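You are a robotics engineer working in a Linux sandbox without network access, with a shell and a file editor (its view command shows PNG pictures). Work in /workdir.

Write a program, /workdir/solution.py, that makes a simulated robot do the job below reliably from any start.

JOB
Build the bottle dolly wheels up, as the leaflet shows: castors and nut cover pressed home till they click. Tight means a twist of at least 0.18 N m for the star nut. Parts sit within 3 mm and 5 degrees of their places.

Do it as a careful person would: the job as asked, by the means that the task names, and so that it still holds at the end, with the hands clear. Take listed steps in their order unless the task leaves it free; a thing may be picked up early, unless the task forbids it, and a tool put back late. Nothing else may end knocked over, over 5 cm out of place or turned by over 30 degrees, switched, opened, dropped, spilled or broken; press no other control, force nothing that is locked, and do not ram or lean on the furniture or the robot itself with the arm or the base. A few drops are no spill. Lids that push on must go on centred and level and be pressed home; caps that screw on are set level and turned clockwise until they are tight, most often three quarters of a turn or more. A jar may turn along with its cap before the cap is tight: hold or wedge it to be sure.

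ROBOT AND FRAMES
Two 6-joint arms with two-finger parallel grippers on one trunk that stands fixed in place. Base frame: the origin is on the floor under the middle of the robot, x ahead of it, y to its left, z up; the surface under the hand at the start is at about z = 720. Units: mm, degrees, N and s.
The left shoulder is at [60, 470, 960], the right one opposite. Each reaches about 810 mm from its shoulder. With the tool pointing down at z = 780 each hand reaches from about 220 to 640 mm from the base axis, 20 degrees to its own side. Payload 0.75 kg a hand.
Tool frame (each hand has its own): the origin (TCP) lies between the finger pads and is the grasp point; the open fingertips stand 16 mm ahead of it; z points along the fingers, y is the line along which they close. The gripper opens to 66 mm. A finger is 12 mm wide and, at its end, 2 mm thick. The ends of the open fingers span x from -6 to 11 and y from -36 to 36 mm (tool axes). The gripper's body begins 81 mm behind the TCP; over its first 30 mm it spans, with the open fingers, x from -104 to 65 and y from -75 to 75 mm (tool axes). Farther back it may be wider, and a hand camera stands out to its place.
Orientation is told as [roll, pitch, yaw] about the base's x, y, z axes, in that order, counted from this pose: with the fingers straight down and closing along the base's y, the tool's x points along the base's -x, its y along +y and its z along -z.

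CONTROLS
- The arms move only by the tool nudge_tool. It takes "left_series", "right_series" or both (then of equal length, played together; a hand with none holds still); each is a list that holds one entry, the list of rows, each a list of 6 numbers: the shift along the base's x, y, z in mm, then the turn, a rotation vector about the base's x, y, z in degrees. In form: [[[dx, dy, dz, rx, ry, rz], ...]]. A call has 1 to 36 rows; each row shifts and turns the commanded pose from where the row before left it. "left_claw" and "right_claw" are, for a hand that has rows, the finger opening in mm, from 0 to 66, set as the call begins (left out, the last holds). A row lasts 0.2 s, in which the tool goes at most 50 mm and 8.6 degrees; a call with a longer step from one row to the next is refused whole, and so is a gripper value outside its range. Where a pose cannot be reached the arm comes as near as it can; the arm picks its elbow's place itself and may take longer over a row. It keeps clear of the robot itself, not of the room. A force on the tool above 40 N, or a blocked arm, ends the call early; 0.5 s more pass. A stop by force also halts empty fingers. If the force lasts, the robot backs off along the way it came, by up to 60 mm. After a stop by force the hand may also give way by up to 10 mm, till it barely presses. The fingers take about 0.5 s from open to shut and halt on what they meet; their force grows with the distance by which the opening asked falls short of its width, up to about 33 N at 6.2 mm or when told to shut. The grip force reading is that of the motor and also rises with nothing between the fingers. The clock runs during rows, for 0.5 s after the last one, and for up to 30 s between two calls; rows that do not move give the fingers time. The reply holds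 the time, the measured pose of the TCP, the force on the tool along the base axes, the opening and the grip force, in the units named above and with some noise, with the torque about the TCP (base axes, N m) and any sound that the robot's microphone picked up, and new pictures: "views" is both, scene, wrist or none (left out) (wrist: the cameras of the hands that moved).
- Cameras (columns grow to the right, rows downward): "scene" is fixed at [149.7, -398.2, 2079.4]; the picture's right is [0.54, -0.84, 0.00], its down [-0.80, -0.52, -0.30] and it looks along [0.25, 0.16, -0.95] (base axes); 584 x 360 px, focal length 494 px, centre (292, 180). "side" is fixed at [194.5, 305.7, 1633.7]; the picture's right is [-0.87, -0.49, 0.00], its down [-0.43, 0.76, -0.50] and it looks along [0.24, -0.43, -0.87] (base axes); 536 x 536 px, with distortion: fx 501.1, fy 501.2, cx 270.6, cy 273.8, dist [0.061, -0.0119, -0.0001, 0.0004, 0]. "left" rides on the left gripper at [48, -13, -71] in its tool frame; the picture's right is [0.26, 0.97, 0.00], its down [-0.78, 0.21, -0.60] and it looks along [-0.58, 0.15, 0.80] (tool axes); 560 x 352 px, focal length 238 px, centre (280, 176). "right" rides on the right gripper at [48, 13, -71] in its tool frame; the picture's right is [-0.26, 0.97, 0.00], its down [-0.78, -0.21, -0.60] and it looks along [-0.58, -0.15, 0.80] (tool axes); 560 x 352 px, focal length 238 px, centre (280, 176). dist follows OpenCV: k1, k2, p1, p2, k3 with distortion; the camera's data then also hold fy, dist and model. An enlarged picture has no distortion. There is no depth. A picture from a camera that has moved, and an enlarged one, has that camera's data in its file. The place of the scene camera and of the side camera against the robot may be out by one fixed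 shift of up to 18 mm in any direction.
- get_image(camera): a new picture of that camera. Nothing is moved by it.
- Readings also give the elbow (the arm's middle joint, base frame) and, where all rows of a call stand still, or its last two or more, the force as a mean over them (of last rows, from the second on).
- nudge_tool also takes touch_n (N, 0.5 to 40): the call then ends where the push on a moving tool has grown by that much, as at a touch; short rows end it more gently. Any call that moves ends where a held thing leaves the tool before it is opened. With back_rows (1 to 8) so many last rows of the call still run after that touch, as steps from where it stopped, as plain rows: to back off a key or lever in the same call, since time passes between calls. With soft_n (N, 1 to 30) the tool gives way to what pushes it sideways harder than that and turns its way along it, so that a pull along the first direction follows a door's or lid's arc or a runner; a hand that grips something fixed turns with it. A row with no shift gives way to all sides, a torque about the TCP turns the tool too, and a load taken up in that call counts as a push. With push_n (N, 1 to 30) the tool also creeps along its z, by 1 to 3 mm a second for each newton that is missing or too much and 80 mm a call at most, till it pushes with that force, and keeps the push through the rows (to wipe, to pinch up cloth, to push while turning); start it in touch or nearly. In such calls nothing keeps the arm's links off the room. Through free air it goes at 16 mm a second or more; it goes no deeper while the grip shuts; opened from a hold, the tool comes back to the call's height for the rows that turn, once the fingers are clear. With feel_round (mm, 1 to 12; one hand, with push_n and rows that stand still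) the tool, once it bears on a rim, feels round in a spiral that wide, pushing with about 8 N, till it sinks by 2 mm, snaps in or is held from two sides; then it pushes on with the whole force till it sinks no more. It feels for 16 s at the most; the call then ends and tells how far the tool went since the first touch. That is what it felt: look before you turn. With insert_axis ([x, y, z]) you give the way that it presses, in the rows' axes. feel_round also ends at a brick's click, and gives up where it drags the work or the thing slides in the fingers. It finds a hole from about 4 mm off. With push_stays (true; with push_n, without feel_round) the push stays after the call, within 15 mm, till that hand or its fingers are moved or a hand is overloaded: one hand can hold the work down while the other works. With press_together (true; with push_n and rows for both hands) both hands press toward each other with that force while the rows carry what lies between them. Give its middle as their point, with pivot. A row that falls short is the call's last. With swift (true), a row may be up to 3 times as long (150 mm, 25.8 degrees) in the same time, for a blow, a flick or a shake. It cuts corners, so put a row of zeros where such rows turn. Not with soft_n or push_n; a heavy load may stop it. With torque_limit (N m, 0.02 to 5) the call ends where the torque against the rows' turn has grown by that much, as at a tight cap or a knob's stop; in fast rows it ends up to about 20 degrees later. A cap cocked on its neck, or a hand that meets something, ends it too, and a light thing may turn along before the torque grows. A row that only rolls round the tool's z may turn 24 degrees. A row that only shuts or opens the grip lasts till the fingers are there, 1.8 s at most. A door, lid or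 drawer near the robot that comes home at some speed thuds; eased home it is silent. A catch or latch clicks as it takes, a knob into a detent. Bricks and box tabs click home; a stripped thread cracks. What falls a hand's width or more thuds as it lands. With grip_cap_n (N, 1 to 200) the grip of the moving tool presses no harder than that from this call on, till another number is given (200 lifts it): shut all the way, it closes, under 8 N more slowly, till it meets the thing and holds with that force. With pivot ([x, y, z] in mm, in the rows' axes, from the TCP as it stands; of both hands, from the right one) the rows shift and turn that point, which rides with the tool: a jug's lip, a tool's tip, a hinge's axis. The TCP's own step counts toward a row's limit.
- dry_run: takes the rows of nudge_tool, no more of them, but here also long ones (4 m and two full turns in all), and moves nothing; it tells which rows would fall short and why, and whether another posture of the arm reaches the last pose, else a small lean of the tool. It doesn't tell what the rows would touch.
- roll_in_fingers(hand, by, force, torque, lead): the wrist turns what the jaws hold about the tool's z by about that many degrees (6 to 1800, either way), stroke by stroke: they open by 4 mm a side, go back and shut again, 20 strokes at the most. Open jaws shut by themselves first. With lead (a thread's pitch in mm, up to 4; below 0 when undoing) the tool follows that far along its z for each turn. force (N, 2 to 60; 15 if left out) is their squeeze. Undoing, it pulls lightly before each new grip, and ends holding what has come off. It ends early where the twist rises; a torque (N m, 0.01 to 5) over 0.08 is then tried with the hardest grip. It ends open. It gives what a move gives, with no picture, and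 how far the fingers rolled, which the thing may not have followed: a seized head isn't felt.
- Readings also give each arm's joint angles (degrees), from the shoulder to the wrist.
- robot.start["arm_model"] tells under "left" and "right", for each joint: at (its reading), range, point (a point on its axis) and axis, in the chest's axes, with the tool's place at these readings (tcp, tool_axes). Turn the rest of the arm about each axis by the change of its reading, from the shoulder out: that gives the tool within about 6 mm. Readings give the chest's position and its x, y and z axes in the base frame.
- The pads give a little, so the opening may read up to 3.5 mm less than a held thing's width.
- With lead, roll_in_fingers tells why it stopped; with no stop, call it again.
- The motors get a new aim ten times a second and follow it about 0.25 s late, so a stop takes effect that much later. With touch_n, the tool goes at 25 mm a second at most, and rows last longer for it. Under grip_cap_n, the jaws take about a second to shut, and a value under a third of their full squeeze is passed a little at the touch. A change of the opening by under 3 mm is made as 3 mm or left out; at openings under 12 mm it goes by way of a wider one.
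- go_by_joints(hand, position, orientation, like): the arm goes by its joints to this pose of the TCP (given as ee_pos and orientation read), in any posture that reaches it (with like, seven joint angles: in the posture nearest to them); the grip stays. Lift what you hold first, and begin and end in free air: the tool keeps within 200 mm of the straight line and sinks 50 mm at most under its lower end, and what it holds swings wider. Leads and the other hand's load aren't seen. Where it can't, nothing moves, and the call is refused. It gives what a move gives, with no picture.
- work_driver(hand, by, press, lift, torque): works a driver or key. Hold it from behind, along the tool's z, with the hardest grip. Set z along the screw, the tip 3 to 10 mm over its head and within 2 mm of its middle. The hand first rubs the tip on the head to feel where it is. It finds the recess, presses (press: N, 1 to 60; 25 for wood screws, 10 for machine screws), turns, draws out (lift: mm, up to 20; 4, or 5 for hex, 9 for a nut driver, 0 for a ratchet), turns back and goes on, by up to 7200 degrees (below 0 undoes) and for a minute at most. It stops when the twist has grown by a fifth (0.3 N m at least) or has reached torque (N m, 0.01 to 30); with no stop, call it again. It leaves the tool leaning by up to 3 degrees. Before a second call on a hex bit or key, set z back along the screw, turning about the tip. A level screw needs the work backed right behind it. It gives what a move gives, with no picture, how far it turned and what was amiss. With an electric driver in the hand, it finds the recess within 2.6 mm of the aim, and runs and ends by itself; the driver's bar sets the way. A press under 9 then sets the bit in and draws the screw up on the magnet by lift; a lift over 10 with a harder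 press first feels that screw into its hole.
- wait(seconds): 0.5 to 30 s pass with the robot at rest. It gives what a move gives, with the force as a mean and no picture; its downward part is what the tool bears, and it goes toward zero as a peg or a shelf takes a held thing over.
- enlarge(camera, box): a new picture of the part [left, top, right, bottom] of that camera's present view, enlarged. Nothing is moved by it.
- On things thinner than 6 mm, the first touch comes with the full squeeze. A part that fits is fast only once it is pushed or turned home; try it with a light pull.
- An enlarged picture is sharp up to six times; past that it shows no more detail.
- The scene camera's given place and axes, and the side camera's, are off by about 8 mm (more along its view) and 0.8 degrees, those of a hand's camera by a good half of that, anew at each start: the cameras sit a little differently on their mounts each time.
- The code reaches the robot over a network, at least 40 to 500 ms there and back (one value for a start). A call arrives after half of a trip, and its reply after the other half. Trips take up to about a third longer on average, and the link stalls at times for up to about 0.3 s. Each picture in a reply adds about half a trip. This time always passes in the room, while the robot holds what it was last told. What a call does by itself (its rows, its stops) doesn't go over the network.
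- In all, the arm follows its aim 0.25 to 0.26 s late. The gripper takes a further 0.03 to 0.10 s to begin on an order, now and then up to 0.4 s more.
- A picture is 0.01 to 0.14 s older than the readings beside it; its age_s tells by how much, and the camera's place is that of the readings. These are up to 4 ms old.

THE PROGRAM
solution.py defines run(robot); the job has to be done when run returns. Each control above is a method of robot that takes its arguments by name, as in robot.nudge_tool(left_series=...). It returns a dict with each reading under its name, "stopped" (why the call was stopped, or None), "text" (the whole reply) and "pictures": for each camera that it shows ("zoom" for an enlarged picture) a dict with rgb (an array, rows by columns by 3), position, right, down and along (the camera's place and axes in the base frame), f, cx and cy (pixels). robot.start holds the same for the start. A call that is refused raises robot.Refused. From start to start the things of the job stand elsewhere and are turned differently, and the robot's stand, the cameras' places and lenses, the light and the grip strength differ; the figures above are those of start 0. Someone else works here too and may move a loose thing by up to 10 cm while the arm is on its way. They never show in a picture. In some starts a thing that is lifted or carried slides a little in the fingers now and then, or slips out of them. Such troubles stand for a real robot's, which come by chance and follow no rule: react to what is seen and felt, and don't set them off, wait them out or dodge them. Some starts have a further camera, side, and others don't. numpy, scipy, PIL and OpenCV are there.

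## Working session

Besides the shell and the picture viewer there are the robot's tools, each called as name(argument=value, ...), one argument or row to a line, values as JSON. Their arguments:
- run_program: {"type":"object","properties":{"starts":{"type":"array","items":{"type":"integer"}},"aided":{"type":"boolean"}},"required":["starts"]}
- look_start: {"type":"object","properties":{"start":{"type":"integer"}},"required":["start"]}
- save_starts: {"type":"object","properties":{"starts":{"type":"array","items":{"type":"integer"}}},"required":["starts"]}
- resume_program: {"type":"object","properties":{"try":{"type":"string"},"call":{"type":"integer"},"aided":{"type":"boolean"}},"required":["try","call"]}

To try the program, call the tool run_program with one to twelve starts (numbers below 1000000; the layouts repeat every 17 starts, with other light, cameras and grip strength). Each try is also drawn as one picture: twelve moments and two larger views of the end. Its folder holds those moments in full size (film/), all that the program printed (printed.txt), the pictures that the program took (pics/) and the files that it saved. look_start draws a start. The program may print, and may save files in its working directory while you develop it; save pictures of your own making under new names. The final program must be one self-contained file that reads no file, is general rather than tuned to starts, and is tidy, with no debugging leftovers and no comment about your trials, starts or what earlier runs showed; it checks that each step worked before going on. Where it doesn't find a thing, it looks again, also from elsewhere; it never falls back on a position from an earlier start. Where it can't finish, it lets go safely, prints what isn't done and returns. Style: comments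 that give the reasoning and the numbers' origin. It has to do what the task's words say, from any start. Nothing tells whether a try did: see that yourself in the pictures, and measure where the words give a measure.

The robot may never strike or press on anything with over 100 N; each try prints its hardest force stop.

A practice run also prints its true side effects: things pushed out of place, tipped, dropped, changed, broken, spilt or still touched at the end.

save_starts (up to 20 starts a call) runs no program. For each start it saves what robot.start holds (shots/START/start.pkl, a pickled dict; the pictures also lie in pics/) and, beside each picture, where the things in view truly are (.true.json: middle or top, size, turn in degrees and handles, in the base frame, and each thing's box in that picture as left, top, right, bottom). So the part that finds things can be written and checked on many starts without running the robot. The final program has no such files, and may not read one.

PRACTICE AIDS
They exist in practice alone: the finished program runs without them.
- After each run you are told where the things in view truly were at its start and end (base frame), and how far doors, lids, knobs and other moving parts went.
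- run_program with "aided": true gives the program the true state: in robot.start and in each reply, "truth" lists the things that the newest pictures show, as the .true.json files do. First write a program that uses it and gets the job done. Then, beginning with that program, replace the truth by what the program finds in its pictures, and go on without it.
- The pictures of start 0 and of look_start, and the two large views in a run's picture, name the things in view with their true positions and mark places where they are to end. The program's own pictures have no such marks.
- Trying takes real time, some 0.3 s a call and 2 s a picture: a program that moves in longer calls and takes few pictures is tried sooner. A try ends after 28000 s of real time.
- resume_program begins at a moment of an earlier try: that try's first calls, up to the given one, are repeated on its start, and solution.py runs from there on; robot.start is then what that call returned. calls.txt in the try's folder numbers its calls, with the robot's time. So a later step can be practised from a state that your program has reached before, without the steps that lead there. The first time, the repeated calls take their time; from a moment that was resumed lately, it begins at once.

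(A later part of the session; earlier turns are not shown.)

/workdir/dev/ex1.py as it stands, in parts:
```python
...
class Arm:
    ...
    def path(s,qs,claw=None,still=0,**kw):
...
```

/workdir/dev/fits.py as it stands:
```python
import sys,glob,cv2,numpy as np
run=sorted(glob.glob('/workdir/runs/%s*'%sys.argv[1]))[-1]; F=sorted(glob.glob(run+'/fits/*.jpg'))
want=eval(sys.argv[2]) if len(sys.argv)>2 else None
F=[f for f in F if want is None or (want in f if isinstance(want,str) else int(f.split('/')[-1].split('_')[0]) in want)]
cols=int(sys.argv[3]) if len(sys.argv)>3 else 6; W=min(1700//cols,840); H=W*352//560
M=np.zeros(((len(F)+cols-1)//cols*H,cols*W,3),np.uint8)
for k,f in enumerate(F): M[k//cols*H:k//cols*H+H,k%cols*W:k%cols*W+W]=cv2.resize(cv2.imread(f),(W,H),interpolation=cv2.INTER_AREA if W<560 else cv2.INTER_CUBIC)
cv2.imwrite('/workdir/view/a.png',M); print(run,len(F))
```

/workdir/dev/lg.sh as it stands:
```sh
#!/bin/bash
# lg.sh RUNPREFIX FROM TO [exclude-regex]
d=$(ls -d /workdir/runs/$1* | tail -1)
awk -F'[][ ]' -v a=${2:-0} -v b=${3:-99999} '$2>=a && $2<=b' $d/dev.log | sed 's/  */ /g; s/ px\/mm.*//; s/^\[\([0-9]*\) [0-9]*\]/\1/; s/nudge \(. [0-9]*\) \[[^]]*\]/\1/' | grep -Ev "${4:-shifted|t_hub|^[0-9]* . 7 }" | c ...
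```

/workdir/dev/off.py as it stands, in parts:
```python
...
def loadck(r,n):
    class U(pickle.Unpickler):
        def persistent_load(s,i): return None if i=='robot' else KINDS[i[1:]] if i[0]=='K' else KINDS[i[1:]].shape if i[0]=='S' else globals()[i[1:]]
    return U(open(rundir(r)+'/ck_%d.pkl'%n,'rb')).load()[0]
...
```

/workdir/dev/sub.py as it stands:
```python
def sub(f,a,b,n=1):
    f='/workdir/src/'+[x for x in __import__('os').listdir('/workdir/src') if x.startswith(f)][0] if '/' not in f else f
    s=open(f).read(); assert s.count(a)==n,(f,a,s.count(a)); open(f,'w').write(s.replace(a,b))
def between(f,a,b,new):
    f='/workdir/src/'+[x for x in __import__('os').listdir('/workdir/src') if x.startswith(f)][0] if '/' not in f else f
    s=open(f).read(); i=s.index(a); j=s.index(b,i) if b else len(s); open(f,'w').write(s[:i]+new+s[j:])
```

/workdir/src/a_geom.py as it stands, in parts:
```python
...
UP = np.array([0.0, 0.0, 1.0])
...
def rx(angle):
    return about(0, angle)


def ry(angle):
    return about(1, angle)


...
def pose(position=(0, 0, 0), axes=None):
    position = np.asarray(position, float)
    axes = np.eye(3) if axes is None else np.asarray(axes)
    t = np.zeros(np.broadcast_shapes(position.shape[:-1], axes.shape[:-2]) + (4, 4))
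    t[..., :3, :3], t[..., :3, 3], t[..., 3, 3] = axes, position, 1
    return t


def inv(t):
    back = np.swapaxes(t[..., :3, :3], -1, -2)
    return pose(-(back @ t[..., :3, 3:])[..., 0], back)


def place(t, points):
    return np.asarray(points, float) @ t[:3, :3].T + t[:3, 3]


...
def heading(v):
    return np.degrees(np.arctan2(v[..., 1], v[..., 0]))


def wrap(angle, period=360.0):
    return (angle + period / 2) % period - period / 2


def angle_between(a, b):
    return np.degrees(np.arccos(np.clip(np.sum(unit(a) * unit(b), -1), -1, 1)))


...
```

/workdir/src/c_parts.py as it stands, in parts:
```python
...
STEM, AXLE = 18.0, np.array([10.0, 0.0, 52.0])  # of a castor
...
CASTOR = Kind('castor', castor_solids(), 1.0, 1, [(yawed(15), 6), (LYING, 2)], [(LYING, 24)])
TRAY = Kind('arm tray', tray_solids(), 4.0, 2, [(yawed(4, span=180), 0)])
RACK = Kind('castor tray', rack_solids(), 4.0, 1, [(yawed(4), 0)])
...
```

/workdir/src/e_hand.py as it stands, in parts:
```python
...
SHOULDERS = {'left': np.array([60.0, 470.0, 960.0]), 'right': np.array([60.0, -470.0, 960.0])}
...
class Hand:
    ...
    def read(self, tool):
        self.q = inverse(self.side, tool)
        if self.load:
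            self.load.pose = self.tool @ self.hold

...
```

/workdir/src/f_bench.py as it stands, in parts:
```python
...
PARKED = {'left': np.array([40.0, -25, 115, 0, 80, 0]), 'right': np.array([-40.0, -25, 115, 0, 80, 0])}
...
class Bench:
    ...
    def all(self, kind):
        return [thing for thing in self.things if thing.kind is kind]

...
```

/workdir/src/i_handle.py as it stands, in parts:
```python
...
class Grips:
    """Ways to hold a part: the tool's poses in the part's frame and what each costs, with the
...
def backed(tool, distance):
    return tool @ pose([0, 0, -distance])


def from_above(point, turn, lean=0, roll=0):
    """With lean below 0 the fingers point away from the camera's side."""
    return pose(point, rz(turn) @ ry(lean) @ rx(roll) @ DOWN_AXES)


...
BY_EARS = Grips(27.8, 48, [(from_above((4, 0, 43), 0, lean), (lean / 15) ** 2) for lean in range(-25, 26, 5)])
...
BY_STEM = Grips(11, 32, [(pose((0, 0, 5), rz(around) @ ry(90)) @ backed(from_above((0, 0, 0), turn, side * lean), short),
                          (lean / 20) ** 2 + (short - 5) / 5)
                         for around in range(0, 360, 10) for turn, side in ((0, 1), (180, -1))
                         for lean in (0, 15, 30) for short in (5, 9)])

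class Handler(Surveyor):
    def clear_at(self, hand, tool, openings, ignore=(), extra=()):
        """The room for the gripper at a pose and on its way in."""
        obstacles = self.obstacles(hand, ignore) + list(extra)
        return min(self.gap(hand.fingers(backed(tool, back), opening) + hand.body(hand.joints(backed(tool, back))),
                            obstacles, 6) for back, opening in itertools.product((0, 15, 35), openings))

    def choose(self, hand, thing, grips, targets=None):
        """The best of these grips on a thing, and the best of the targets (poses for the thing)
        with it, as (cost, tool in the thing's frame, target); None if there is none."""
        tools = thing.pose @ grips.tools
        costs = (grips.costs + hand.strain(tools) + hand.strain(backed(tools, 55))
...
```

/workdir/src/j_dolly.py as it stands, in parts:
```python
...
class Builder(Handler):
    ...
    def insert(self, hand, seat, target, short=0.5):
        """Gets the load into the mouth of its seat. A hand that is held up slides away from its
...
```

View /workdir/runs/037_start6/film.png

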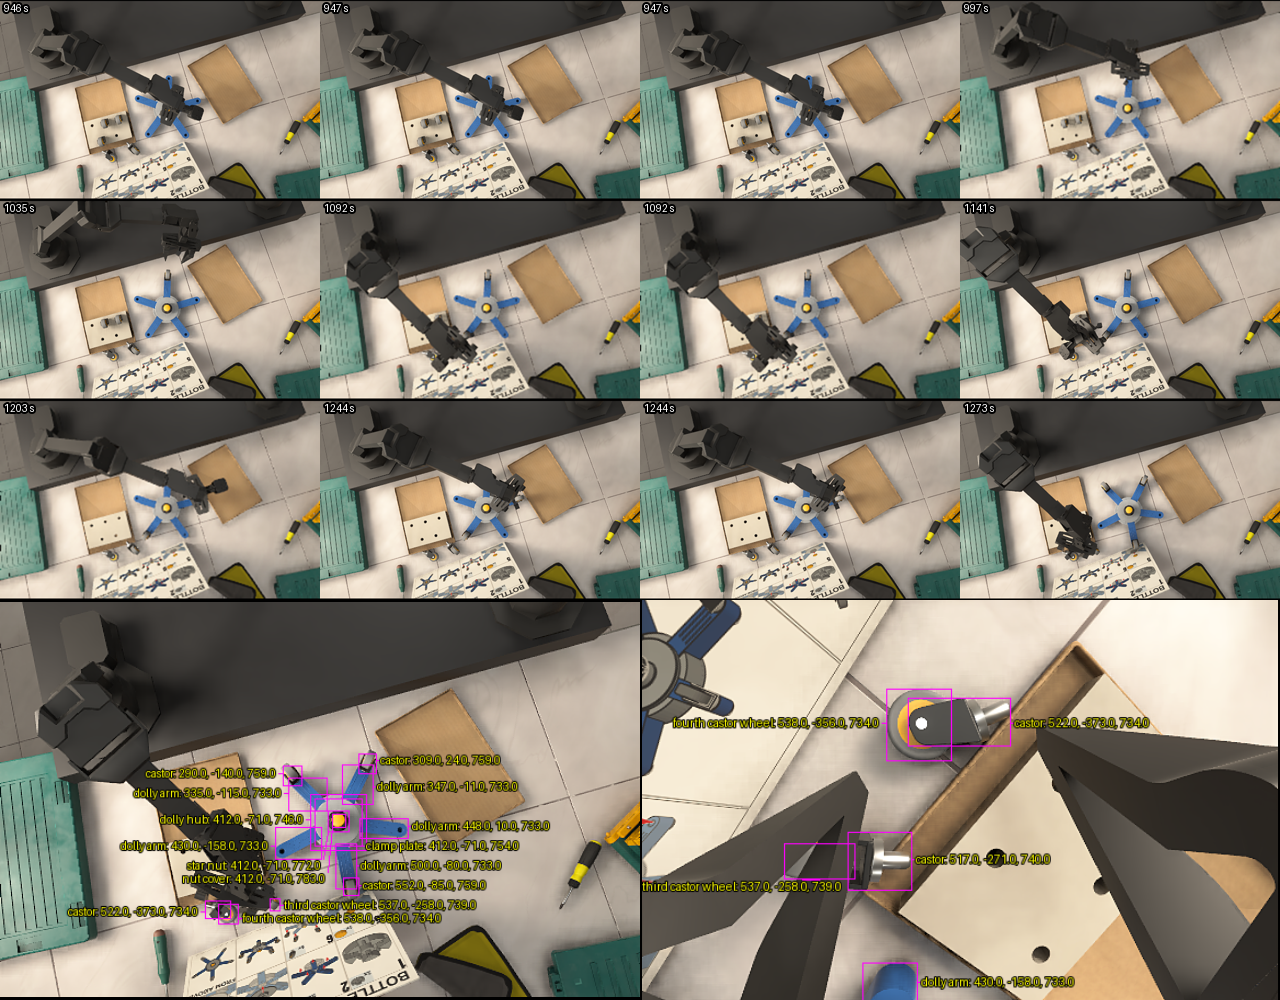

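```bash
cd /workdir; W=170 dev/lg.sh 037 817 900 "shifted|^[0-9]* . 7 |lined" | cut -c1-150 | head -150
```

```text
817 r 17 -> [356.5, 62.2, 820.2] F [0.3, -0.6, 1.2] M [-0.08, 0.03, -0.04] w 27.0 
818 fit#415 castor e0.82 c0.77 s0.80 [357.8 64.5 812.9] yaw 91.5 tilt 0.4
819 fit#416 t_dolly e0.39 c0.73 s0.05 [389.1 -92.6 760.1] yaw -123.7 tilt 0.0
819 fit#417 t_dolly e0.53 c0.87 s0.06 [363.2 -83.9 760. ] yaw -137.3 tilt 0.0
819 fit#418 t_dolly e0.53 c0.87 s0.06 [363.2 -83.9 760. ] yaw -137.3 tilt 0.0
819 mis [-36.06 -1.11 48.91 0.08 0.4 0.76]
820 fit#419 dolly e0.00 c0.00 s0.00 [12.2 0.2 40.5] yaw 0.0 tilt 0.0
820 fit#420 dolly e0.00 c0.00 s0.00 [12.2 0.2 40.5] yaw 0.0 tilt 0.0
821 fit#421 dolly e0.16 c0.40 s0.25 [323.6 17.7 759.5] yaw 157.7 tilt 2.2
822 r 3 -> [330.9, 61.4, 814.2] F [5.6, 7.2, -2.1] M [-0.01, 0.04, 0.07] w 27.0 
823 fit#422 castor e0.81 c0.86 s0.80 [332.2 63.7 807. ] yaw 91.5 tilt 0.7
824 fit#423 t_dolly e0.38 c0.57 s0.06 [387.2 -94.9 762.6] yaw -123.6 tilt 0.1
824 fit#424 t_dolly e0.34 c0.57 s0.06 [387.4 -95.2 762.3] yaw -123.6 tilt 0.1
824 fit#425 t_dolly e0.34 c0.57 s0.06 [387.4 -95.2 762.3] yaw -123.6 tilt 0.1
824 mis [-61.57 -2.33 43.2 -0.59 0.37 0.7 ]
825 fit#426 dolly e0.00 c0.00 s0.00 [12.2 0.2 40.5] yaw 0.0 tilt 0.0
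825 fit#427 dolly e0.00 c0.00 s0.00 [12.2 0.2 40.5] yaw 0.0 tilt 0.0
826 fit#428 dolly e0.18 c0.41 s0.26 [344.4 20.6 759.7] yaw 17.5 tilt 3.4
827 r 4 -> [321.8, 20.5, 847.8] F [2.4, 7.1, -1.5] M [-0.07, 0.04, -0.05] w 27.0 
828 fit#429 castor e0.83 c0.78 s0.78 [323. 22.7 840.5] yaw 90.6 tilt 0.4
829 fit#430 t_dolly e0.35 c0.58 s0.12 [387.8 -87.2 760.4] yaw -123.5 tilt 0.0
829 fit#431 t_dolly e0.36 c0.59 s0.12 [390.6 -88.1 761.5] yaw -121.8 tilt 0.0
829 fit#432 t_dolly e0.36 c0.59 s0.12 [390.6 -88.1 761.5] yaw -121.8 tilt 0.0
829 mis [-70.86 -42.95 76.63 -0.02 0.33 -0.12]
830 fit#433 dolly e0.00 c0.00 s0.00 [12.2 0.2 40.5] yaw 0.0 tilt 0.0
830 fit#434 dolly e0.00 c0.00 s0.00 [12.2 0.2 40.5] yaw 0.0 tilt 0.0
831 fit#435 dolly e0.29 c0.40 s0.27 [400.1 -31.7 753.7] yaw 89.2 tilt 1.6
831 SETBACK lost track of the dolly
831 > find_again dolly
832 r 24 -> [262.7, -637.4, 1066.9] F [2.8, -2.3, 1.9] M [0.01, -0.04, 0.06] w 27.0 
834 fit#436 dolly e0.74 c0.87 s1.00 [392.6 -89.7 760.5] yaw -124.8 tilt 0.0
834 > take_aim right castor
835 r 28 -> [359.2, 64.9, 821.8] F [-5.3, -6.7, -0.3] M [-0.08, 0.01, -0.02] w 27.0 
836 fit#437 castor e0.82 c0.76 s0.79 [361. 67.4 814.1] yaw 89.6 tilt 0.4
837 fit#438 t_dolly e0.36 c0.81 s0.06 [388.7 -90.2 759.9] yaw -124.9 tilt 0.0
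837 fit#439 t_dolly e0.55 c0.88 s0.06 [364. -83.9 759.8] yaw -137.0 tilt 0.0
837 fit#440 t_dolly e0.55 c0.88 s0.06 [364. -83.9 759.8] yaw -137.0 tilt 0.0
837 mis [-38.12 0.81 49.2 -0.2 0.36 -0.15]
838 fit#441 dolly e0.00 c0.00 s0.00 [12.2 0.2 40.5] yaw 0.0 tilt 0.0
838 fit#442 dolly e0.00 c0.00 s0.00 [12.2 0.2 40.5] yaw 0.0 tilt 0.0
839 fit#443 dolly e0.26 c0.26 s0.31 [351.7 14.6 757. ] yaw -72.4 tilt 1.9
840 r 5 -> [430.2, 7.6, 843.2] F [1.4, 1.8, -3.7] M [0.01, -0.07, -0.07] w 27.0 
841 fit#444 castor e0.82 c0.81 s0.79 [431.2 10. 835.7] yaw 89.1 tilt 0.8
842 fit#445 t_dolly e0.94 c0.99 s0.06 [392.9 -88.1 759.5] yaw -125.0 tilt 0.0
842 fit#446 t_arm e0.83 c0.99 s0.47 [399.3 10.5 732.4] yaw 89.5 tilt 0.0
842 mis [ 31.07 -58.45 72.13 -0.68 0.42 -0.44]
843 r 2 -> [395.0, 65.8, 817.6] F [-6.8, -8.6, 0.5] M [0.06, -0.03, 0.04] w 27.0 
847 fit#447 castor e0.82 c0.82 s0.79 [399.7 67.8 785.5] yaw 88.8 tilt 0.4
848 fit#448 t_dolly e0.90 c0.98 s0.04 [393.7 -88.4 759.3] yaw -125.1 tilt 0.0
848 fit#449 t_arm e0.79 c0.98 s0.30 [400.3 10.2 732.3] yaw 89.3 tilt 0.0
848 mis [-1.26 0.22 21.6 0.33 -0.25 -0.52]
849 r 8 -> [402.8, 64.9, 795.0] F [0.0, -0.4, 1.3] M [-0.1, 0.0, -0.04] w 27.0 
851 fit#450 castor e0.82 c0.87 s0.79 [400.5 67. 783.6] yaw 88.9 tilt 0.5
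852 fit#451 t_dolly e0.96 c1.00 s0.03 [393.4 -88.9 759.7] yaw -125.1 tilt 0.0
852 fit#452 t_arm e0.84 c0.99 s0.28 [400. 9.8 732.6] yaw 89.4 tilt 0.0
852 mis [-0.08 -0.19 19.32 0.34 -0.3 -0.49]
853 r 5 -> [398.9, 64.2, 782.2] F [0.0, -0.3, 1.4] M [-0.11, 0.03, -0.04] w 27.0 
854 fit#453 castor e0.83 c0.85 s0.79 [400.4 66.6 774.6] yaw 88.6 tilt 0.4
855 fit#454 t_dolly e0.97 c1.00 s0.02 [393.6 -88.2 759.8] yaw -125.1 tilt 0.0
855 fit#455 t_arm e0.84 c0.99 s0.25 [400.3 10.4 732.8] yaw 89.4 tilt 0.0
855 mis [-0.36 -1.27 10.18 0.15 -0.33 -0.8 ]
855 ENTER castor [-0.5 0. ] True [-0.36 -1.27 10.18 0.15 -0.33 -0.8 ]
855 > bear_on right castor
856 r 8 -> [397.1, 63.6, 774.6] F [4.5, 9.4, 9.4] M [0.14, 0.17, -0.05] w 27.0 
857 TEXT heard: snap
857 r 6 -> [397.2, 62.8, 773.5] F [-3.8, -0.2, 18.6] M [0.33, 0.43, -0.16] w 27.2 
857 > let_go right
858 r 8 -> [397.4, 62.6, 773.8] F [0.1, -0.4, 0.2] M [-0.06, 0.15, 0.09] w 27.2 
859 r 1 {'right_claw': 43.0} -> [397.6, 62.7, 773.8] F [-0.1, 1.7, -0.3] M [-0.07, 0.02, 0.09] w 43.2 
860 r 6 -> [395.7, 50.6, 811.4] F [6.1, 8.4, -1.4] M [0.0, -0.03, -0.04] w 43.2 
860 > confirm right castor castor
861 fit#456 castor e0.83 c0.74 s0.99 [398.6 64.1 766.7] yaw 90.5 tilt 0.4
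862 fit#457 t_dolly e0.84 c0.99 s0.04 [392.9 -87.8 759.1] yaw -125.0 tilt 0.1
862 fit#458 t_arm e0.72 c0.99 s0.30 [399.4 10.9 732. ] yaw 89.7 tilt 0.1
862 SEATED castor False [-1.09 -4.44 3.25 0.4 0.26 0.8 ]
863 r 15 {'right_claw': 66.0} -> [352.1, 66.7, 866.5] F [3.0, 5.6, -1.4] M [0.09, 0.02, -0.08] w 66.0 
864 fit#459 castor e0.84 c0.55 s1.00 [398.3 65. 767.2] yaw 90.2 tilt 0.2
865 fit#460 t_dolly e0.83 c0.90 s0.13 [393.4 -92.9 760.7] yaw -124.3 tilt 0.0
865 fit#461 t_arm e0.72 c0.95 s0.45 [398.6 5.5 733.8] yaw 89.9 tilt 0.0
865 SEATED castor False [-0.42 1.95 1.9 0.12 0.11 0.29]
865 SETBACK lost track of the castor
865 > find_again castor
866 r 3 {'right_claw': 66.0} -> [361.2, 66.3, 851.8] F [0.5, 1.5, 1.3] M [-0.03, 0.06, 0.01] w 66.0 
867 fit#462 castor e0.84 c0.56 s1.00 [398.2 65. 767. ] yaw 90.4 tilt 0.2
867 fit#463 castor e0.84 c0.56 s1.00 [398.2 65. 766.9] yaw 90.4 tilt 0.2
868 > confirm right castor castor
869 fit#464 castor e0.84 c0.64 s1.00 [398.1 65. 766.9] yaw 90.3 tilt 0.2
870 fit#465 t_dolly e0.75 c0.90 s0.13 [392.6 -92.8 760.4] yaw -124.6 tilt 0.1
870 fit#466 t_arm e0.71 c0.96 s0.48 [398.3 5.6 733.5] yaw 89.6 tilt 0.1
870 SEATED castor False [-0.56 1.85 1.85 0.15 0.25 0.71]
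871 r 8 {'right_claw': 66.0} -> [393.6, 29.4, 865.7] F [1.6, 3.6, -1.4] M [0.05, 0.02, -0.09] w 66.0 
872 fit#467 castor e0.83 c0.66 s1.00 [399. 64.4 767. ] yaw 90.7 tilt 0.4
873 fit#468 t_dolly e0.73 c0.90 s0.12 [393.9 -93.1 762.5] yaw -124.2 tilt 0.0
873 fit#469 t_arm e0.65 c0.97 s0.45 [398.9 5.5 735.5] yaw 90.1 tilt 0.1
873 SEATED castor True [0.26 1.28 0.08 0.28 0.31 0.65]
873 STEP fit_castor 248s cpu 33s
873 CHECKPOINT fit_castor 873
874 TRUE castor [399.0, 60.0, 759.0] 91.0 0 [729.0, 788.0]
874 TRUE castor [486.0, -192.0, 759.0] -52.0 0 [729.0, 788.0]
874 TRUE castor [517.0, -271.0, 741.0] 49.0 75 [717.0, 765.0]
874 TRUE castor [522.0, -373.0, 734.0] -26.0 90 [720.0, 748.0]
874 TRUE castor [267.0, -37.0, 759.0] 160.0 0 [729.0, 788.0]
874 TRUE first castor wheel [399.0, 68.0, 781.0] turns [1.0, 0.01, 0.0] [399.0, 68.0, 781.0] -0.9 [0.0, 360.0]
874 TRUE fifth castor wheel [260.0, -35.0, 781.0] turns [0.34, 0.94, 0.0] [260.0, -35.0, 781.0] -0.2 [0.0, 360.0]
874 > swing_dolly
874 > grasp right
875 r 6 {'right_claw': 66.0} -> [361.2, -93.7, 939.5] F [3.9, 5.0, -0.5] M [0.05, -0.04, 0.01] w 66.0 
876 fit#470 dolly e0.72 c0.85 s0.70 [396.2 -86.2 761.9] yaw -124.4 tilt 0.8
879 fit#471 dolly e0.68 c0.93 s0.29 [396.9 -83.8 759.7] yaw -124.9 tilt 1.8
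882 r 4 -> [315.5, -51.3, 745.1] F [0.7, 0.2, 1.4] M [-0.03, 0.02, 0.09] w 44.0 
883 r 1 {'right_claw': 0.0} -> [315.3, -51.4, 744.8] F [-0.6, -1.7, 3.2] M [0.33, -0.15, 0.05] w 29.1 
883 > slide right
884 r 11 -> [335.4, -110.5, 744.6] F [1.8, 5.2, 0.1] M [-0.37, -0.11, -0.63] w 29.1 
884 > let_go right
885 r 2 -> [335.4, -110.6, 744.6] F [-0.5, 1.6, -1.5] M [-0.19, -0.07, -0.42] w 29.1 
886 r 1 {'right_claw': 45.1} -> [336.1, -111.4, 744.3] F [0.3, 1.3, -1.8] M [-0.01, 0.08, -0.1] w 45.1 
887 r 6 -> [337.4, -111.3, 789.4] F [-1.4, -0.4, -2.3] M [0.02, -0.03, -0.07] w 45.1 
888 r 6 {'right_claw': 66.0} -> [377.0, -81.0, 939.6] F [0.9, 1.9, -2.0] M [-0.06, 0.07, 0.05] w 66.0 
889 fit#472 dolly e0.69 c0.91 s0.66 [412.1 -77.2 761.4] yaw -77.8 tilt 1.8
890 > grasp right
891 r 10 {'right_claw': 66.0} -> [511.6, -335.5, 815.7] F [1.6, 0.8, 1.7] M [-0.02, 0.06, 0.0] w 66.0 
892 fit#473 castor e0.26 c0.58 s1.00 [ 526.5 -374.4 725.4] yaw -35.4 tilt 92.6
892 fit#474 castor e0.77 c0.81 s1.00 [ 525.6 -370.6 734.7] yaw -25.8 tilt 90.2
893 SETBACK the right hand finds no grip on the castor
893 SETBACK no castor can be gripped as it lies
893 SETBACK no castor can be gripped as it lies
893 SETBACK no castor can be gripped as it lies
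893 SETBACK no castor can be gripped as it lies
893 SETBACK no castor can be gripped as it lies
893 gave up no castor can be gripped as it lies
```

```bash
cd /workdir; python3 dev/fits.py 037 '[416,423,430,438,445,448,451,456,457,459,460,468]' 3
```

```text
/workdir/runs/037_start6 12
```

View /workdir/view/a.png

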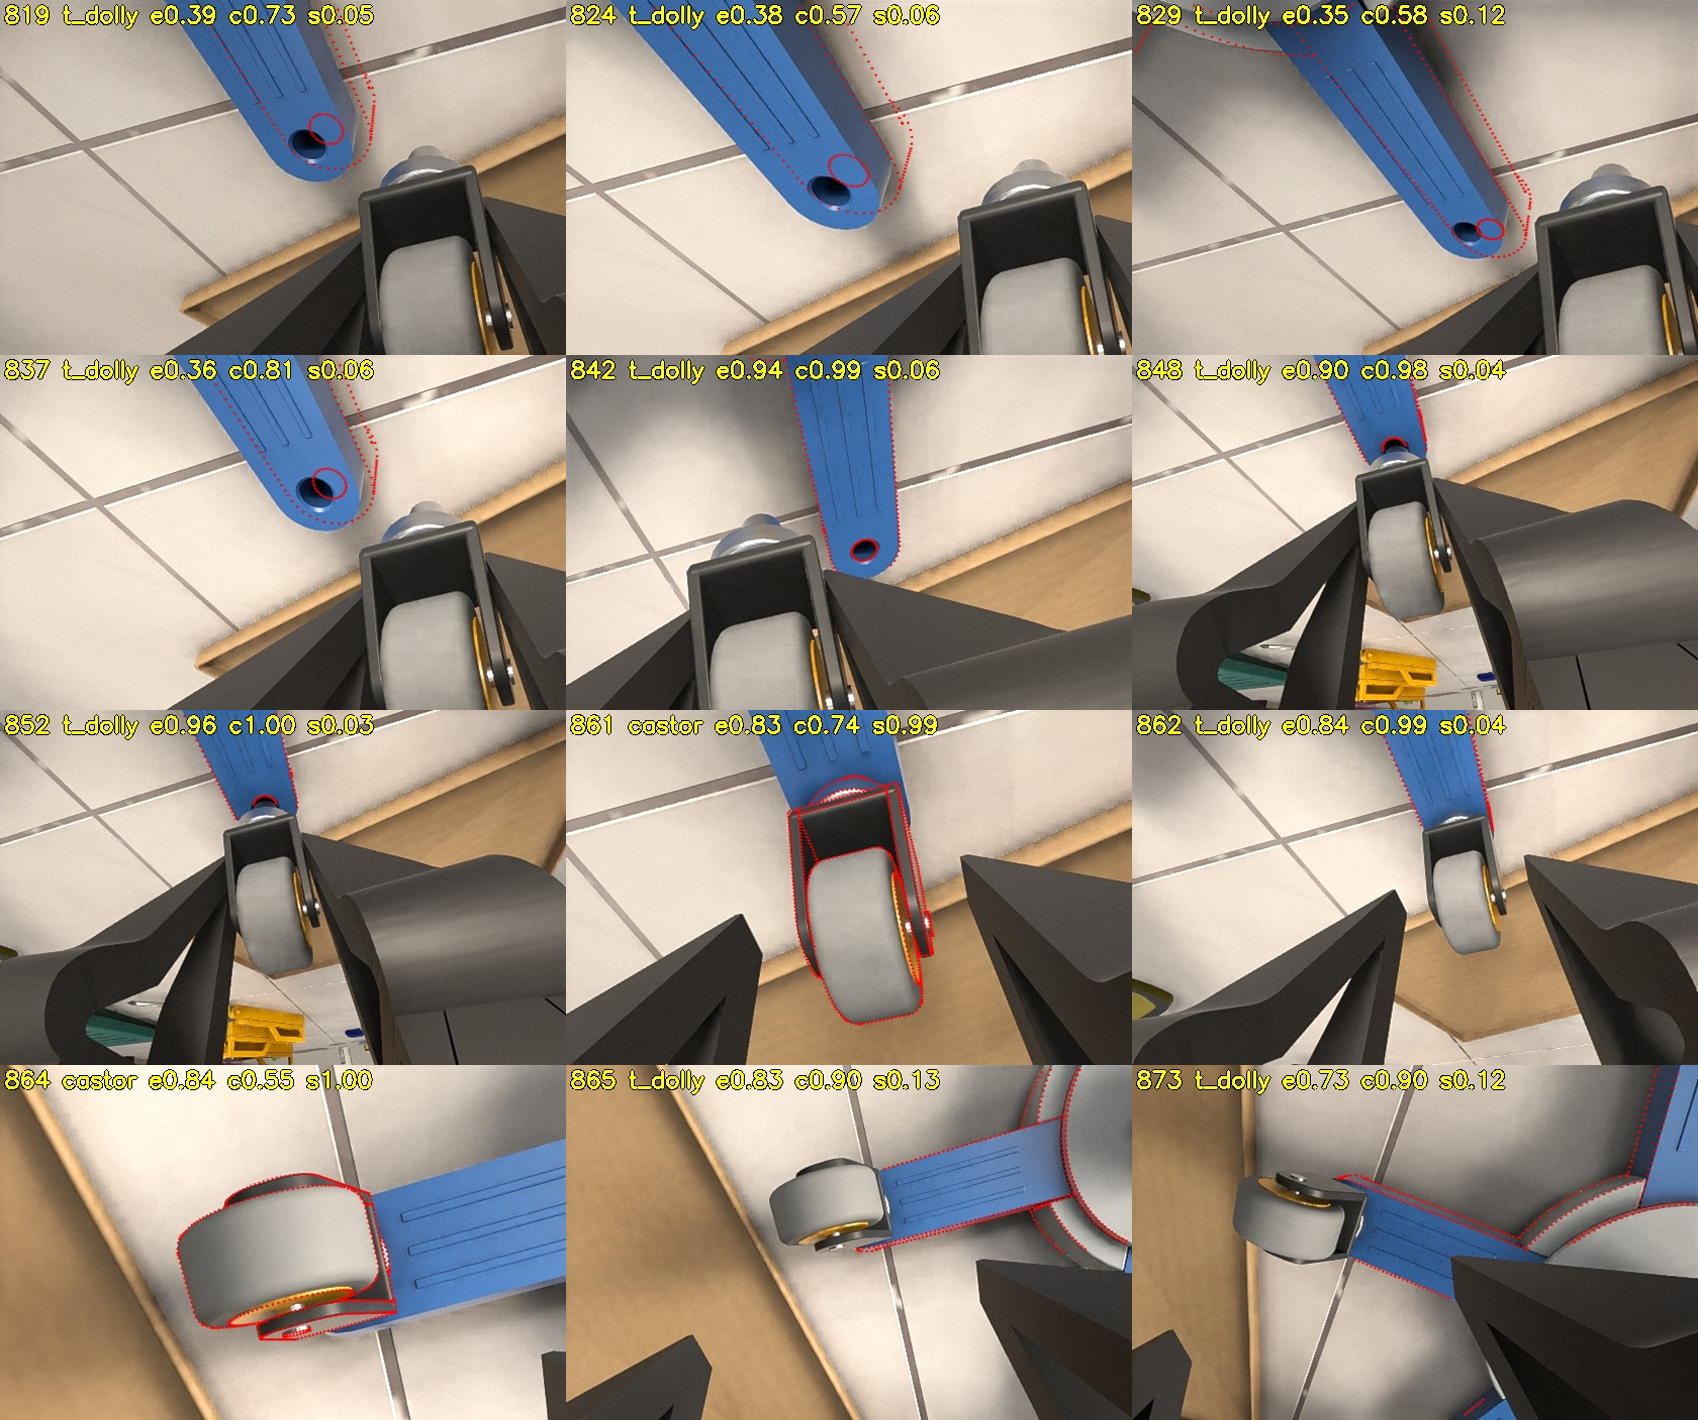

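```bash
cd /workdir; ls shots/6 shots/6/pics; python3 - <<'E'
import json,glob
d=json.load(open(glob.glob('/workdir/shots/6/pics/*scene.true.json')[0]))
d=d if isinstance(d,list) else d.get('things',d)
for t in d:
    if 'castor' in t['name'] or 'tray' in t['name'] or 'block' in t['name']: print({k:v for k,v in t.items() if k!='box'})
print(sorted(set(t['name'] for t in d)))
E
cat dev/plan.py | head -30; ls runs | tr '\n' ' '
```

```text
shots/6:
pics
start.pkl

shots/6/pics:
000_left.json
000_left.png
000_left.true.json
000_right.json
000_right.png
000_right.true.json
000_scene.json
000_scene.png
000_scene.true.json
000_side.json
000_side.png
000_side.true.json
{'name': 'castor', 'centre': [385.0, -290.0, 755.0], 'size': [31.0, 28.0, 59.0], 'yaw': 0.0, 'tilt': 0, 'foot_top_z': [726.0, 785.0]}
{'name': 'castor', 'centre': [385.0, -352.0, 755.0], 'size': [31.0, 28.0, 59.0], 'yaw': 0.0, 'tilt': 0, 'foot_top_z': [726.0, 785.0]}
{'name': 'castor', 'centre': [519.0, -270.0, 741.0], 'size': [31.0, 28.0, 59.0], 'yaw': 50.0, 'tilt': 75, 'foot_top_z': [717.0, 764.0]}
{'name': 'castor', 'centre': [521.0, -376.0, 738.0], 'size': [31.0, 28.0, 59.0], 'yaw': -36.0, 'tilt': 86, 'foot_top_z': [716.0, 760.0]}
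{'name': 'castor', 'centre': [455.0, -383.0, 755.0], 'size': [31.0, 28.0, 59.0], 'yaw': 0.0, 'tilt': 0, 'foot_top_z': [726.0, 785.0]}
{'name': 'second castor wheel', 'centre': [393.0, -352.0, 778.0], 'moves': 'turns', 'axis': [0.0, -1.0, 0.0], 'pivot': [393.0, -352.0, 778.0], 'now': -0.0, 'shut_open': [0.0, 360.0]}
{'name': 'first castor wheel', 'centre': [393.0, -290.0, 778.0], 'moves': 'turns', 'axis': [0.0, -1.0, 0.0], 'pivot': [393.0, -290.0, 778.0], 'now': 0.0, 'shut_open': [0.0, 360.0]}
['castor', 'clamp plate', 'dolly arm', 'dolly hub', 'first castor wheel', 'nut cover', 'second castor wheel', 'star nut']
import pickle,json,cv2,numpy as np,sys
exec(open('src/a_geom.py').read())
def top(s,cam='scene',k=0.42):
    st=pickle.load(open(f'shots/{s}/start.pkl','rb')); p=st['pictures'][cam]
    C=np.array([p['right'],p['down'],p['along']]).T
    ys=np.arange(560,-700,-1/k); xs=np.arange(860,60,-1/k)
    P=np.stack([*np.meshgrid(xs,ys,indexing='ij'),np.full((len(xs),len(ys)),722.)],-1)
    v=(P-p['position'])@C; u=(v[...,:2]/v[...,2:]*p['f']+[p['cx']-.5,p['cy']-.5]).astype(np.float32)
    im=cv2.remap(p['rgb'],u[...,0],u[...,1],cv2.INTER_CUBIC)
    f=lambda x,y:(int((560-y)*k),int((860-x)*k))
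    for sy in(470,-470): cv2.circle(im,f(60,sy),int(585*k),(0,160,0),1)
    T=json.load(open(f'shots/{s}/pics/000_scene.true.json'))['things']
    for t in T:
        if t['name']=='dolly hub': cv2.circle(im,f(*t['centre'][:2]),int(152*k),(255,0,0),1)
        if t['name']=='castor': cv2.circle(im,f(*t['centre'][:2]),3,(255,0,255) if t['tilt']>0 else (0,255,255),-1)
    cv2.putText(im,str(s),(3,18),0,0.7,(255,0,0),2)
    return im
ims=[top(s) for s in eval(sys.argv[1])]
while len(ims)%3: ims.append(ims[0]*0)
cv2.imwrite('view/a.png',np.vstack([np.hstack(ims[i:i+3]) for i in range(0,len(ims),3)])[...,::-1])
002_start0 004_start14 005_start2 006_start13 006_start2 006_start4 007_start2 007_start7 008_start7 009_start7 010_start0 011_start3 012_start3 013_start3 014_start14 015_start14 016_start0 016_start1 016_start2 016_start4 016_start5 016_start6 017_start1 017_start5 018_start1 019_start1 019_start2 019_start5 019_start6 020_start6 021_start6 022_start6 023_start6 024_start1 024_start6 025_start10 025_start11 025_start12 025_start3 025_start8 025_start9 026_start6 027_start6 028_start6 029_start6 030_start6 031_start6 032_start6 033_start6 034_start6 035_start6 036_start6 037_start6 
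```

```bash
cd /workdir; cat > dev/t14.py <<'E'
exec(open('/workdir/dev/off.py').read())
for s in range(17):
    T=json.load(open(f'/workdir/shots/{s}/pics/000_scene.true.json'))['things']
    seen={}
    for cam in ('scene','side','left','right'):
        for k in (s,s+17,s+34):
            f=f'/workdir/shots/{k}/pics/000_{cam}.true.json'
            if os.path.exists(f):
                for t in json.load(open(f))['things']:
                    if t['name']=='castor' and all(np.hypot(t['centre'][0]-c[0],t['centre'][1]-c[1])>15 for c in seen): seen[tuple(t['centre'])]=t
    print(s,len(seen),' '.join('(%d,%d,%d y%d t%d r%d)'%(*t['centre'],t['yaw'],t['tilt'],np.hypot(t['centre'][0]-60,t['centre'][1]+470)) for t in seen.values() if t['tilt']>0))
E
python3 dev/t14.py; ls runs/025*/ck* runs/024*/ck* runs/019*/ck* | tr '\n' ' '
```

```text
0 5 (530,-545,734 y-107 t90 r475) (693,-314,734 y-131 t90 r651) (640,-463,755 y155 t4 r580)
1 5 (524,-253,736 y48 t100 r512) (343,-324,738 y-170 t90 r318)
2 5 (388,-214,734 y-117 t90 r416) (495,-225,737 y-102 t93 r499)
3 5 (394,-324,738 y-34 t90 r364) (593,-304,735 y114 t95 r558) (328,-495,734 y141 t90 r269) (563,-226,736 y137 t94 r559) (541,-418,755 y154 t7 r483)
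4 5 (538,-228,742 y120 t96 r535) (528,-513,735 y-163 t95 r469) (525,-315,753 y-180 t13 r490) (563,-360,736 y-52 t94 r514)
5 5 (584,-280,734 y-85 t90 r557) (523,-351,755 y144 t6 r478)
6 5 (519,-270,741 y50 t75 r500) (521,-376,738 y-36 t86 r470)
7 5 (491,-511,734 y79 t90 r432)
8 5 (544,-273,755 y-176 t6 r522)
9 5 (660,-312,747 y178 t91 r620)
10 5 (424,-309,734 y-113 t90 r398) (489,-586,734 y52 t90 r444) (654,-367,734 y13 t90 r602)
11 5 (638,-365,739 y18 t72 r587)
12 5 (477,-456,737 y157 t95 r417) (451,-307,745 y-50 t64 r423)
13 5 (541,-206,734 y-155 t90 r548) (579,-327,734 y33 t90 r538) (625,-407,735 y80 t95 r568)
14 5 
15 5 (599,-527,742 y-85 t106 r542)
16 5 (368,-361,739 y-20 t88 r326) (674,-306,740 y-59 t83 r635)
runs/019_start1/ck_101.pkl runs/019_start1/ck_114.pkl runs/019_start1/ck_25.pkl runs/019_start1/ck_58.pkl runs/019_start1/ck_77.pkl runs/019_start2/ck_109.pkl runs/019_start2/ck_26.pkl runs/019_start2/ck_53.pkl runs/019_start2/ck_72.pkl runs/019_start2/ck_98.pkl runs/019_start5/ck_107.pkl runs/019_start5/ck_25.pkl runs/019_start5/ck_53.pkl runs/019_start5/ck_72.pkl runs/019_start5/ck_96.pkl runs/019_start6/ck_26.pkl runs/019_start6/ck_56.pkl runs/019_start6/ck_79.pkl runs/019_start6/ck_90.pkl runs/024_start1/ck_109.pkl runs/024_start1/ck_151.pkl runs/024_start1/ck_181.pkl runs/024_start1/ck_240.pkl runs/024_start1/ck_26.pkl runs/024_start1/ck_298.pkl runs/024_start1/ck_347.pkl runs/024_start1/ck_65.pkl runs/024_start1/ck_85.pkl runs/024_start6/ck_112.pkl runs/024_start6/ck_197.pkl runs/024_start6/ck_225.pkl runs/024_start6/ck_26.pkl runs/024_start6/ck_373.pkl runs/024_start6/ck_449.pkl runs/024_start6/ck_502.pkl runs/024_start6/ck_61.pkl runs/024_start6/ck_84.pkl runs/025_start10/ck_101.pkl runs/025_start10/ck_112.pkl runs/025_start10/ck_26.pkl runs/025_start10/ck_54.pkl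 runs/025_start10/ck_77.pkl runs/025_start11/ck_109.pkl runs/025_start11/ck_25.pkl runs/025_start11/ck_52.pkl runs/025_start11/ck_73.pkl runs/025_start11/ck_97.pkl runs/025_start12/ck_105.pkl runs/025_start12/ck_117.pkl runs/025_start12/ck_25.pkl runs/025_start12/ck_58.pkl runs/025_start12/ck_81.pkl runs/025_start3/ck_104.pkl runs/025_start3/ck_115.pkl runs/025_start3/ck_25.pkl runs/025_start3/ck_58.pkl runs/025_start3/ck_79.pkl runs/025_start8/ck_101.pkl runs/025_start8/ck_111.pkl runs/025_start8/ck_25.pkl runs/025_start8/ck_57.pkl runs/025_start8/ck_77.pkl runs/025_start9/ck_101.pkl runs/025_start9/ck_111.pkl runs/025_start9/ck_25.pkl runs/025_start9/ck_57.pkl runs/025_start9/ck_77.pkl 
```

```bash
cd /workdir; W=120 dev/lg.sh 037 662 816 "shifted|nudge|^[0-9]* r |lined" | grep -E "fit#" | grep -E "^(66[3-9]|67[0-3]|72[6-9]|73[0-6]|80[6-9]|81[0-6]|71[3-7]|75[5-9]|76[0-2])" | head -60
```

```text
664 fit#306 castor e0.83 c0.76 s1.00 [ 457.7 -383.6 763.6] yaw -0.2 tilt 0.3
667 fit#307 castor e0.82 c0.88 s0.97 [ 457.4 -384.1 763.7] yaw 0.0 tilt 0.7
673 fit#308 castor e0.80 c0.83 s0.78 [ 458.3 -383.8 803.9] yaw -0.2 tilt 0.1
713 fit#331 castor e0.82 c0.87 s1.00 [260.7 -33.9 767.5] yaw 160.8 tilt 1.0
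714 fit#332 t_dolly e0.93 c1.00 s0.02 [389.4 -88. 752.9] yaw -126.5 tilt 0.0
714 fit#333 t_arm e0.84 c0.99 s0.25 [313.5 -50.9 733.1] yaw 162.1 tilt 0.0
716 fit#334 castor e0.86 c0.75 s1.00 [260.6 -33.9 767.4] yaw 160.5 tilt 0.7
717 fit#335 t_dolly e0.95 c1.00 s0.03 [389.7 -87.8 752.9] yaw -126.3 tilt 0.0
717 fit#336 t_arm e0.84 c0.99 s0.24 [313.8 -51.1 733.1] yaw 162.2 tilt 0.0
728 fit#347 castor e0.84 c0.62 s1.00 [ 387.4 -352.1 763.7] yaw -0.3 tilt 0.2
731 fit#348 castor e0.81 c0.80 s1.00 [ 386.7 -352.4 764. ] yaw -0.4 tilt 0.4
736 fit#349 castor e0.80 c0.84 s0.80 [ 386.6 -352.7 802.1] yaw -0.1 tilt 0.4
756 fit#358 castor e0.83 c0.85 s1.00 [ 486.6 -196.6 766.7] yaw -51.6 tilt 0.7
757 fit#359 t_dolly e0.41 c0.75 s0.02 [386.9 -84.4 759.8] yaw -123.0 tilt 0.0
758 fit#360 dolly e0.00 c0.00 s0.00 [12.2 -7.9 40.5] yaw 0.0 tilt 0.0
758 fit#361 dolly e0.00 c0.00 s0.00 [12.2 -7.9 40.5] yaw 0.0 tilt 0.0
759 fit#362 dolly e0.25 c0.41 s0.59 [ 490. -191.4 761. ] yaw -1.3 tilt 1.8
761 fit#363 castor e0.84 c0.72 s1.00 [ 486.9 -197. 766.4] yaw -51.9 tilt 0.4
762 fit#364 t_dolly e0.61 c0.70 s0.02 [386.7 -80. 760.5] yaw -123.1 tilt 0.0
762 fit#365 t_arm e0.52 c0.66 s0.27 [ 454.4 -142.7 733.5] yaw -52.1 tilt 0.0
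808 fit#412 castor e0.82 c0.76 s1.00 [ 386.8 -291. 763.6] yaw -0.3 tilt 0.2
811 fit#413 castor e0.81 c0.81 s1.00 [ 386.3 -291. 763.9] yaw -0.4 tilt 0.5
816 fit#414 castor e0.83 c0.84 s0.82 [ 389.3 -292.6 805.6] yaw 0.3 tilt 0.7
```

```bash
cd /workdir; cat > dev/t15.py <<'E'
exec(open('/workdir/dev/off.py').read())
CK={1:('024_start1',85),2:('019_start2',98),3:('025_start3',104),5:('019_start5',96),6:('024_start6',84),8:('025_start8',101),9:('025_start9',101),10:('025_start10',101),11:('025_start11',97),12:('025_start12',105)}
for s,(r,n) in CK.items():
    try: b=loadck(r,n)
    except Exception as e: print(s,e); continue
    rack=b.all(RACK)[0]; print(s,'rack',rack.pose[:3,3],'%.0f'%heading(rack.pose[:3,0]),'wall',place(inv(rack.pose),b.wall[:3,3]))
    for c in b.all(CASTOR):
        if c.tilt>3:
            T=inv(rack.pose)@c.pose
            print('   tilt %3.0f'%c.tilt,'tip',T[:3,3].round(0),'axle',place(T,AXLE).round(0),'axle dir z %.2f x dir z %.2f'%(T[2,1],T[2,0]),'r %.0f'%np.linalg.norm((c.centre-SHOULDERS['right'])[:2]),'z heading from radial %.0f'%wrap(heading(c.pose[:3,2])-heading(c.centre-SHOULDERS['right'])))
E
python3 dev/t15.py
```

```text
1 rack [ 355.55 -377.52  720.18] 3 wall [234.84  60.     0.  ]
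   tilt 102 tip [152. 103.  25.] axle [202. 121.  24.] axle dir z 0.08 x dir z 0.98 r 523 z heading from radial -3
   tilt  93 tip [-2. 21. 23.] axle [-19.  71.  20.] axle dir z 1.00 x dir z -0.04 r 314 z heading from radial 73
2 rack [ 355.82 -355.51  720.06] -1 wall [182.74  60.    -0.  ]
   tilt  96 tip [170. 119.  17.] axle [117. 118.  15.] axle dir z 0.95 x dir z 0.30 r 488 z heading from radial 142
   tilt  88 tip [ 60. 124.  19.] axle [  9. 138.  21.] axle dir z 1.00 x dir z -0.00 r 405 z heading from radial 115
3 rack [ 399.37 -343.25  719.95] -0 wall [214.02  60.     0.  ]
   tilt  93 tip [196.  14.  17.] axle [178.  63.  24.] axle dir z 0.00 x dir z 1.00 r 551 z heading from radial 92
   tilt  93 tip [138.  95.  22.] axle [166. 140.  20.] axle dir z 1.00 x dir z 0.02 r 557 z heading from radial 20
   tilt   7 tip [133. -75.   5.] axle [131. -70.  58.] axle dir z 0.06 x dir z 0.11 r 473 z heading from radial -5
   tilt  90 tip [ 3. 45. 16.] axle [-18.  -4.  16.] axle dir z 1.00 x dir z -0.01 r 357 z heading from radial -147
   tilt  90 tip [ -57. -128.   16.] axle [ -97. -162.   16.] axle dir z -1.00 x dir z 0.02 r 254 z heading from radial -124
5 rack [ 395.34 -302.24  720.22] -8 wall [241.86  60.    -0.  ]
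   tilt  87 tip [157.  44.  18.] axle [210.  47.  21.] axle dir z -1.00 x dir z 0.01 r 565 z heading from radial -14
   tilt   8 tip [113.  28.   5.] axle [116.  28.  58.] axle dir z -0.01 x dir z 0.15 r 489 z heading from radial 147
   tilt   7 tip [135. -33.   5.] axle [132. -29.  58.] axle dir z 0.04 x dir z 0.11 r 477 z heading from radial -29
6 rack [ 347.08 -350.92  719.82] 0 wall [223.95  60.     0.  ]
   tilt  74 tip [146.  65.  22.] axle [190.  93.  26.] axle dir z 0.08 x dir z -0.96 r 507 z heading from radial 7
   tilt  85 tip [152. -47.  20.] axle [191. -12.  20.] axle dir z -0.88 x dir z -0.46 r 477 z heading from radial 40
8 rack [ 407.08 -356.91  720.08] -1 wall [167.5  60.    0. ]
   tilt   6 tip [137.  81.   5.] axle [132.  80.  58.] axle dir z -0.01 x dir z 0.11 r 517 z heading from radial -21
9 rack [ 494.48 -368.69  720.04] -5 wall [185.32  60.     0.  ]
   tilt  89 tip [157.  96.  22.] axle [149.  44.  25.] axle dir z -0.97 x dir z 0.25 r 607 z heading from radial -107
10 rack [ 460.02 -442.2   719.42] 1 wall [230.55  60.     0.  ]
   tilt  88 tip [201.  49.  15.] axle [199. 102.  17.] axle dir z -1.00 x dir z 0.01 r 611 z heading from radial 93
   tilt  11 tip [140. 101.   6.] axle [138. 102.  59.] axle dir z -0.03 x dir z 0.18 r 554 z heading from radial -113
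   tilt  79 tip [ 139. -110.    9.] axle [138. -61.  28.] axle dir z 0.04 x dir z 0.98 r 541 z heading from radial 96
11 rack [ 474.19 -352.69  720.09] 0 wall [222.49  60.     0.  ]
   tilt  70 tip [138. -27.  14.] axle [190. -25.  22.] axle dir z 0.10 x dir z -0.93 r 596 z heading from radial -8
12 rack [ 307.94 -392.04  720.02] -0 wall [208.61  60.    -0.  ]
   tilt  62 tip [151. 115.   8.] axle [143.  65.  25.] axle dir z 0.47 x dir z -0.75 r 425 z heading from radial -126
   tilt  95 tip [166. -86.  26.] axle [176. -34.  24.] axle dir z 0.97 x dir z 0.23 r 420 z heading from radial 65
```

```bash
cd /workdir; cat > /tmp/e.py <<'E'
import sys; sys.path.insert(0,'/workdir/dev')
from sub import *
sub('i_',"\n\n\nclass Handler",'''
# Grips that only do for carrying a fallen castor: on the ears, the fork's edges, the wheel and the stem.
ROUGH = [Grips(27.8, 44, [(pose(point, ry(around)) @ backed(from_above((0, 0, 0), turn), short), (short - 5) / 6)
                          for point in ((3, 0, 36), AXLE) for around in range(-135, 136, 15)
                          for turn in (0, 180) for short in (5, 11)]),
         Grips(25.8, 44, [(pose((0.8, 0, 25), rx(side * 90) @ ry(around))
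                           @ backed(from_above((0, 0, 0), turn, lean), short), (short - 10) / 6 + (around / 20) ** 2)
                          for side in (1, -1) for around in (-20, 0, 20) for turn in (90, 270)
                          for lean in range(-45, 46, 15) for short in (10, 16)]),
         Grips(40, 56, [(pose(AXLE, rx(side * 90)) @ backed(from_above((0, 0, 0), turn + aside, lean, roll), short),
                         1 + (short - 10) / 4 + (roll / 15) ** 2 + (aside / 60) ** 2)
                        for side in (1, -1) for turn in (90, 270) for aside in range(-60, 61, 15)
                        for lean in range(-45, 46, 15) for roll in (-12, 0, 12) for short in (10, 14)]),
         Grips(11, 32, [(tool @ pose(axes=ry(lean)), cost) for tool, cost in zip(BY_STEM.tools, BY_STEM.costs)
                        for lean in ()] or [(BY_STEM.tools[0], 0)])][:3]


class Handler''')
E
python3 /tmp/e.py; cat > dev/t16.py <<'E'
exec(open('/workdir/dev/off.py').read())
CK={1:('024_start1',85),2:('019_start2',98),3:('025_start3',104),5:('019_start5',96),6:('024_start6',84),8:('025_start8',101),9:('025_start9',101),10:('025_start10',101),11:('025_start11',97),12:('025_start12',105)}
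for s,(r,n) in CK.items():
    b=loadck(r,n); h=b.right
    for hh in (b.left,b.right): hh.q=PARKED[hh.side]
    b.things=[t for t in b.things if t.kind in (RACK,TRAY) or t.kind is CASTOR and t.tilt>3]
    for c in b.all(CASTOR):
        t=time.time(); out=[]
        for g in [BY_EARS,BY_STEM]+ROUGH:
            ch=b.choose(h,c,g); out.append('%5.1f(%2.0f)'%(ch[0],angle_between((c.pose@ch[1])[:3,2],-UP)) if ch else '    -    ')
        print(s,'tilt %3.0f'%c.tilt,'r %.0f'%np.linalg.norm((c.centre-SHOULDERS['right'])[:2]),*out,'%.1fs'%(time.time()-t))
E
python3 dev/t16.py
```

```text
1 tilt 102 r 523     -       1.3(15)   0.3(19)     -         -     1.6s
1 tilt  93 r 314     -         -         -       3.9(34)   2.0(19) 2.0s
2 tilt  96 r 488     -         -         -       1.6(18)     -     2.4s
2 tilt  88 r 405     -       0.3( 2)     -       0.3(17)   1.3(17) 0.6s
3 tilt  93 r 551     -       1.3(20)   0.4(18)     -         -     2.1s
3 tilt  93 r 557     -       3.3( 4)     -       1.2(12)   1.3(12) 0.9s
3 tilt   7 r 473   0.3( 7)     -       0.2( 9)   6.1(59)   2.0(42) 0.5s
3 tilt  90 r 357     -         -         -         -         -     3.7s
3 tilt  90 r 254     -       0.7( 1)     -       0.4(15)   1.2(15) 0.3s
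5 tilt  87 r 565     -       3.0(10)     -       0.3( 3)   1.4(18) 0.7s
5 tilt   8 r 489   0.4( 8)     -       0.3( 8)     -       2.7(49) 0.5s
5 tilt   7 r 477   0.3( 7)     -       0.2( 9)   6.3(60)   2.1(43) 0.5s
6 tilt  74 r 507     -         -       0.3(16)     -         -     2.6s
6 tilt  85 r 477     -       7.0(44)     -       1.2(44)   2.0(26) 1.5s
8 tilt   6 r 517   1.1( 4)     -       0.3( 9)     -       2.5(45) 0.5s
9 tilt  89 r 607     -         -         -         -       4.1(24) 1.4s
10 tilt  88 r 611     -       1.2(11)     -       2.4(26)     -     1.5s
10 tilt  11 r 554   0.3(11)     -       0.3(11)     -       3.1(50) 0.2s
10 tilt  79 r 541     -         -         -         -         -     2.5s
11 tilt  70 r 596     -         -       0.4(21)     -         -     1.3s
12 tilt  62 r 425     -         -         -         -       5.1(18) 2.0s
12 tilt  95 r 420     -       1.0( 8)     -       1.5(12)   2.0(25) 1.2s
```

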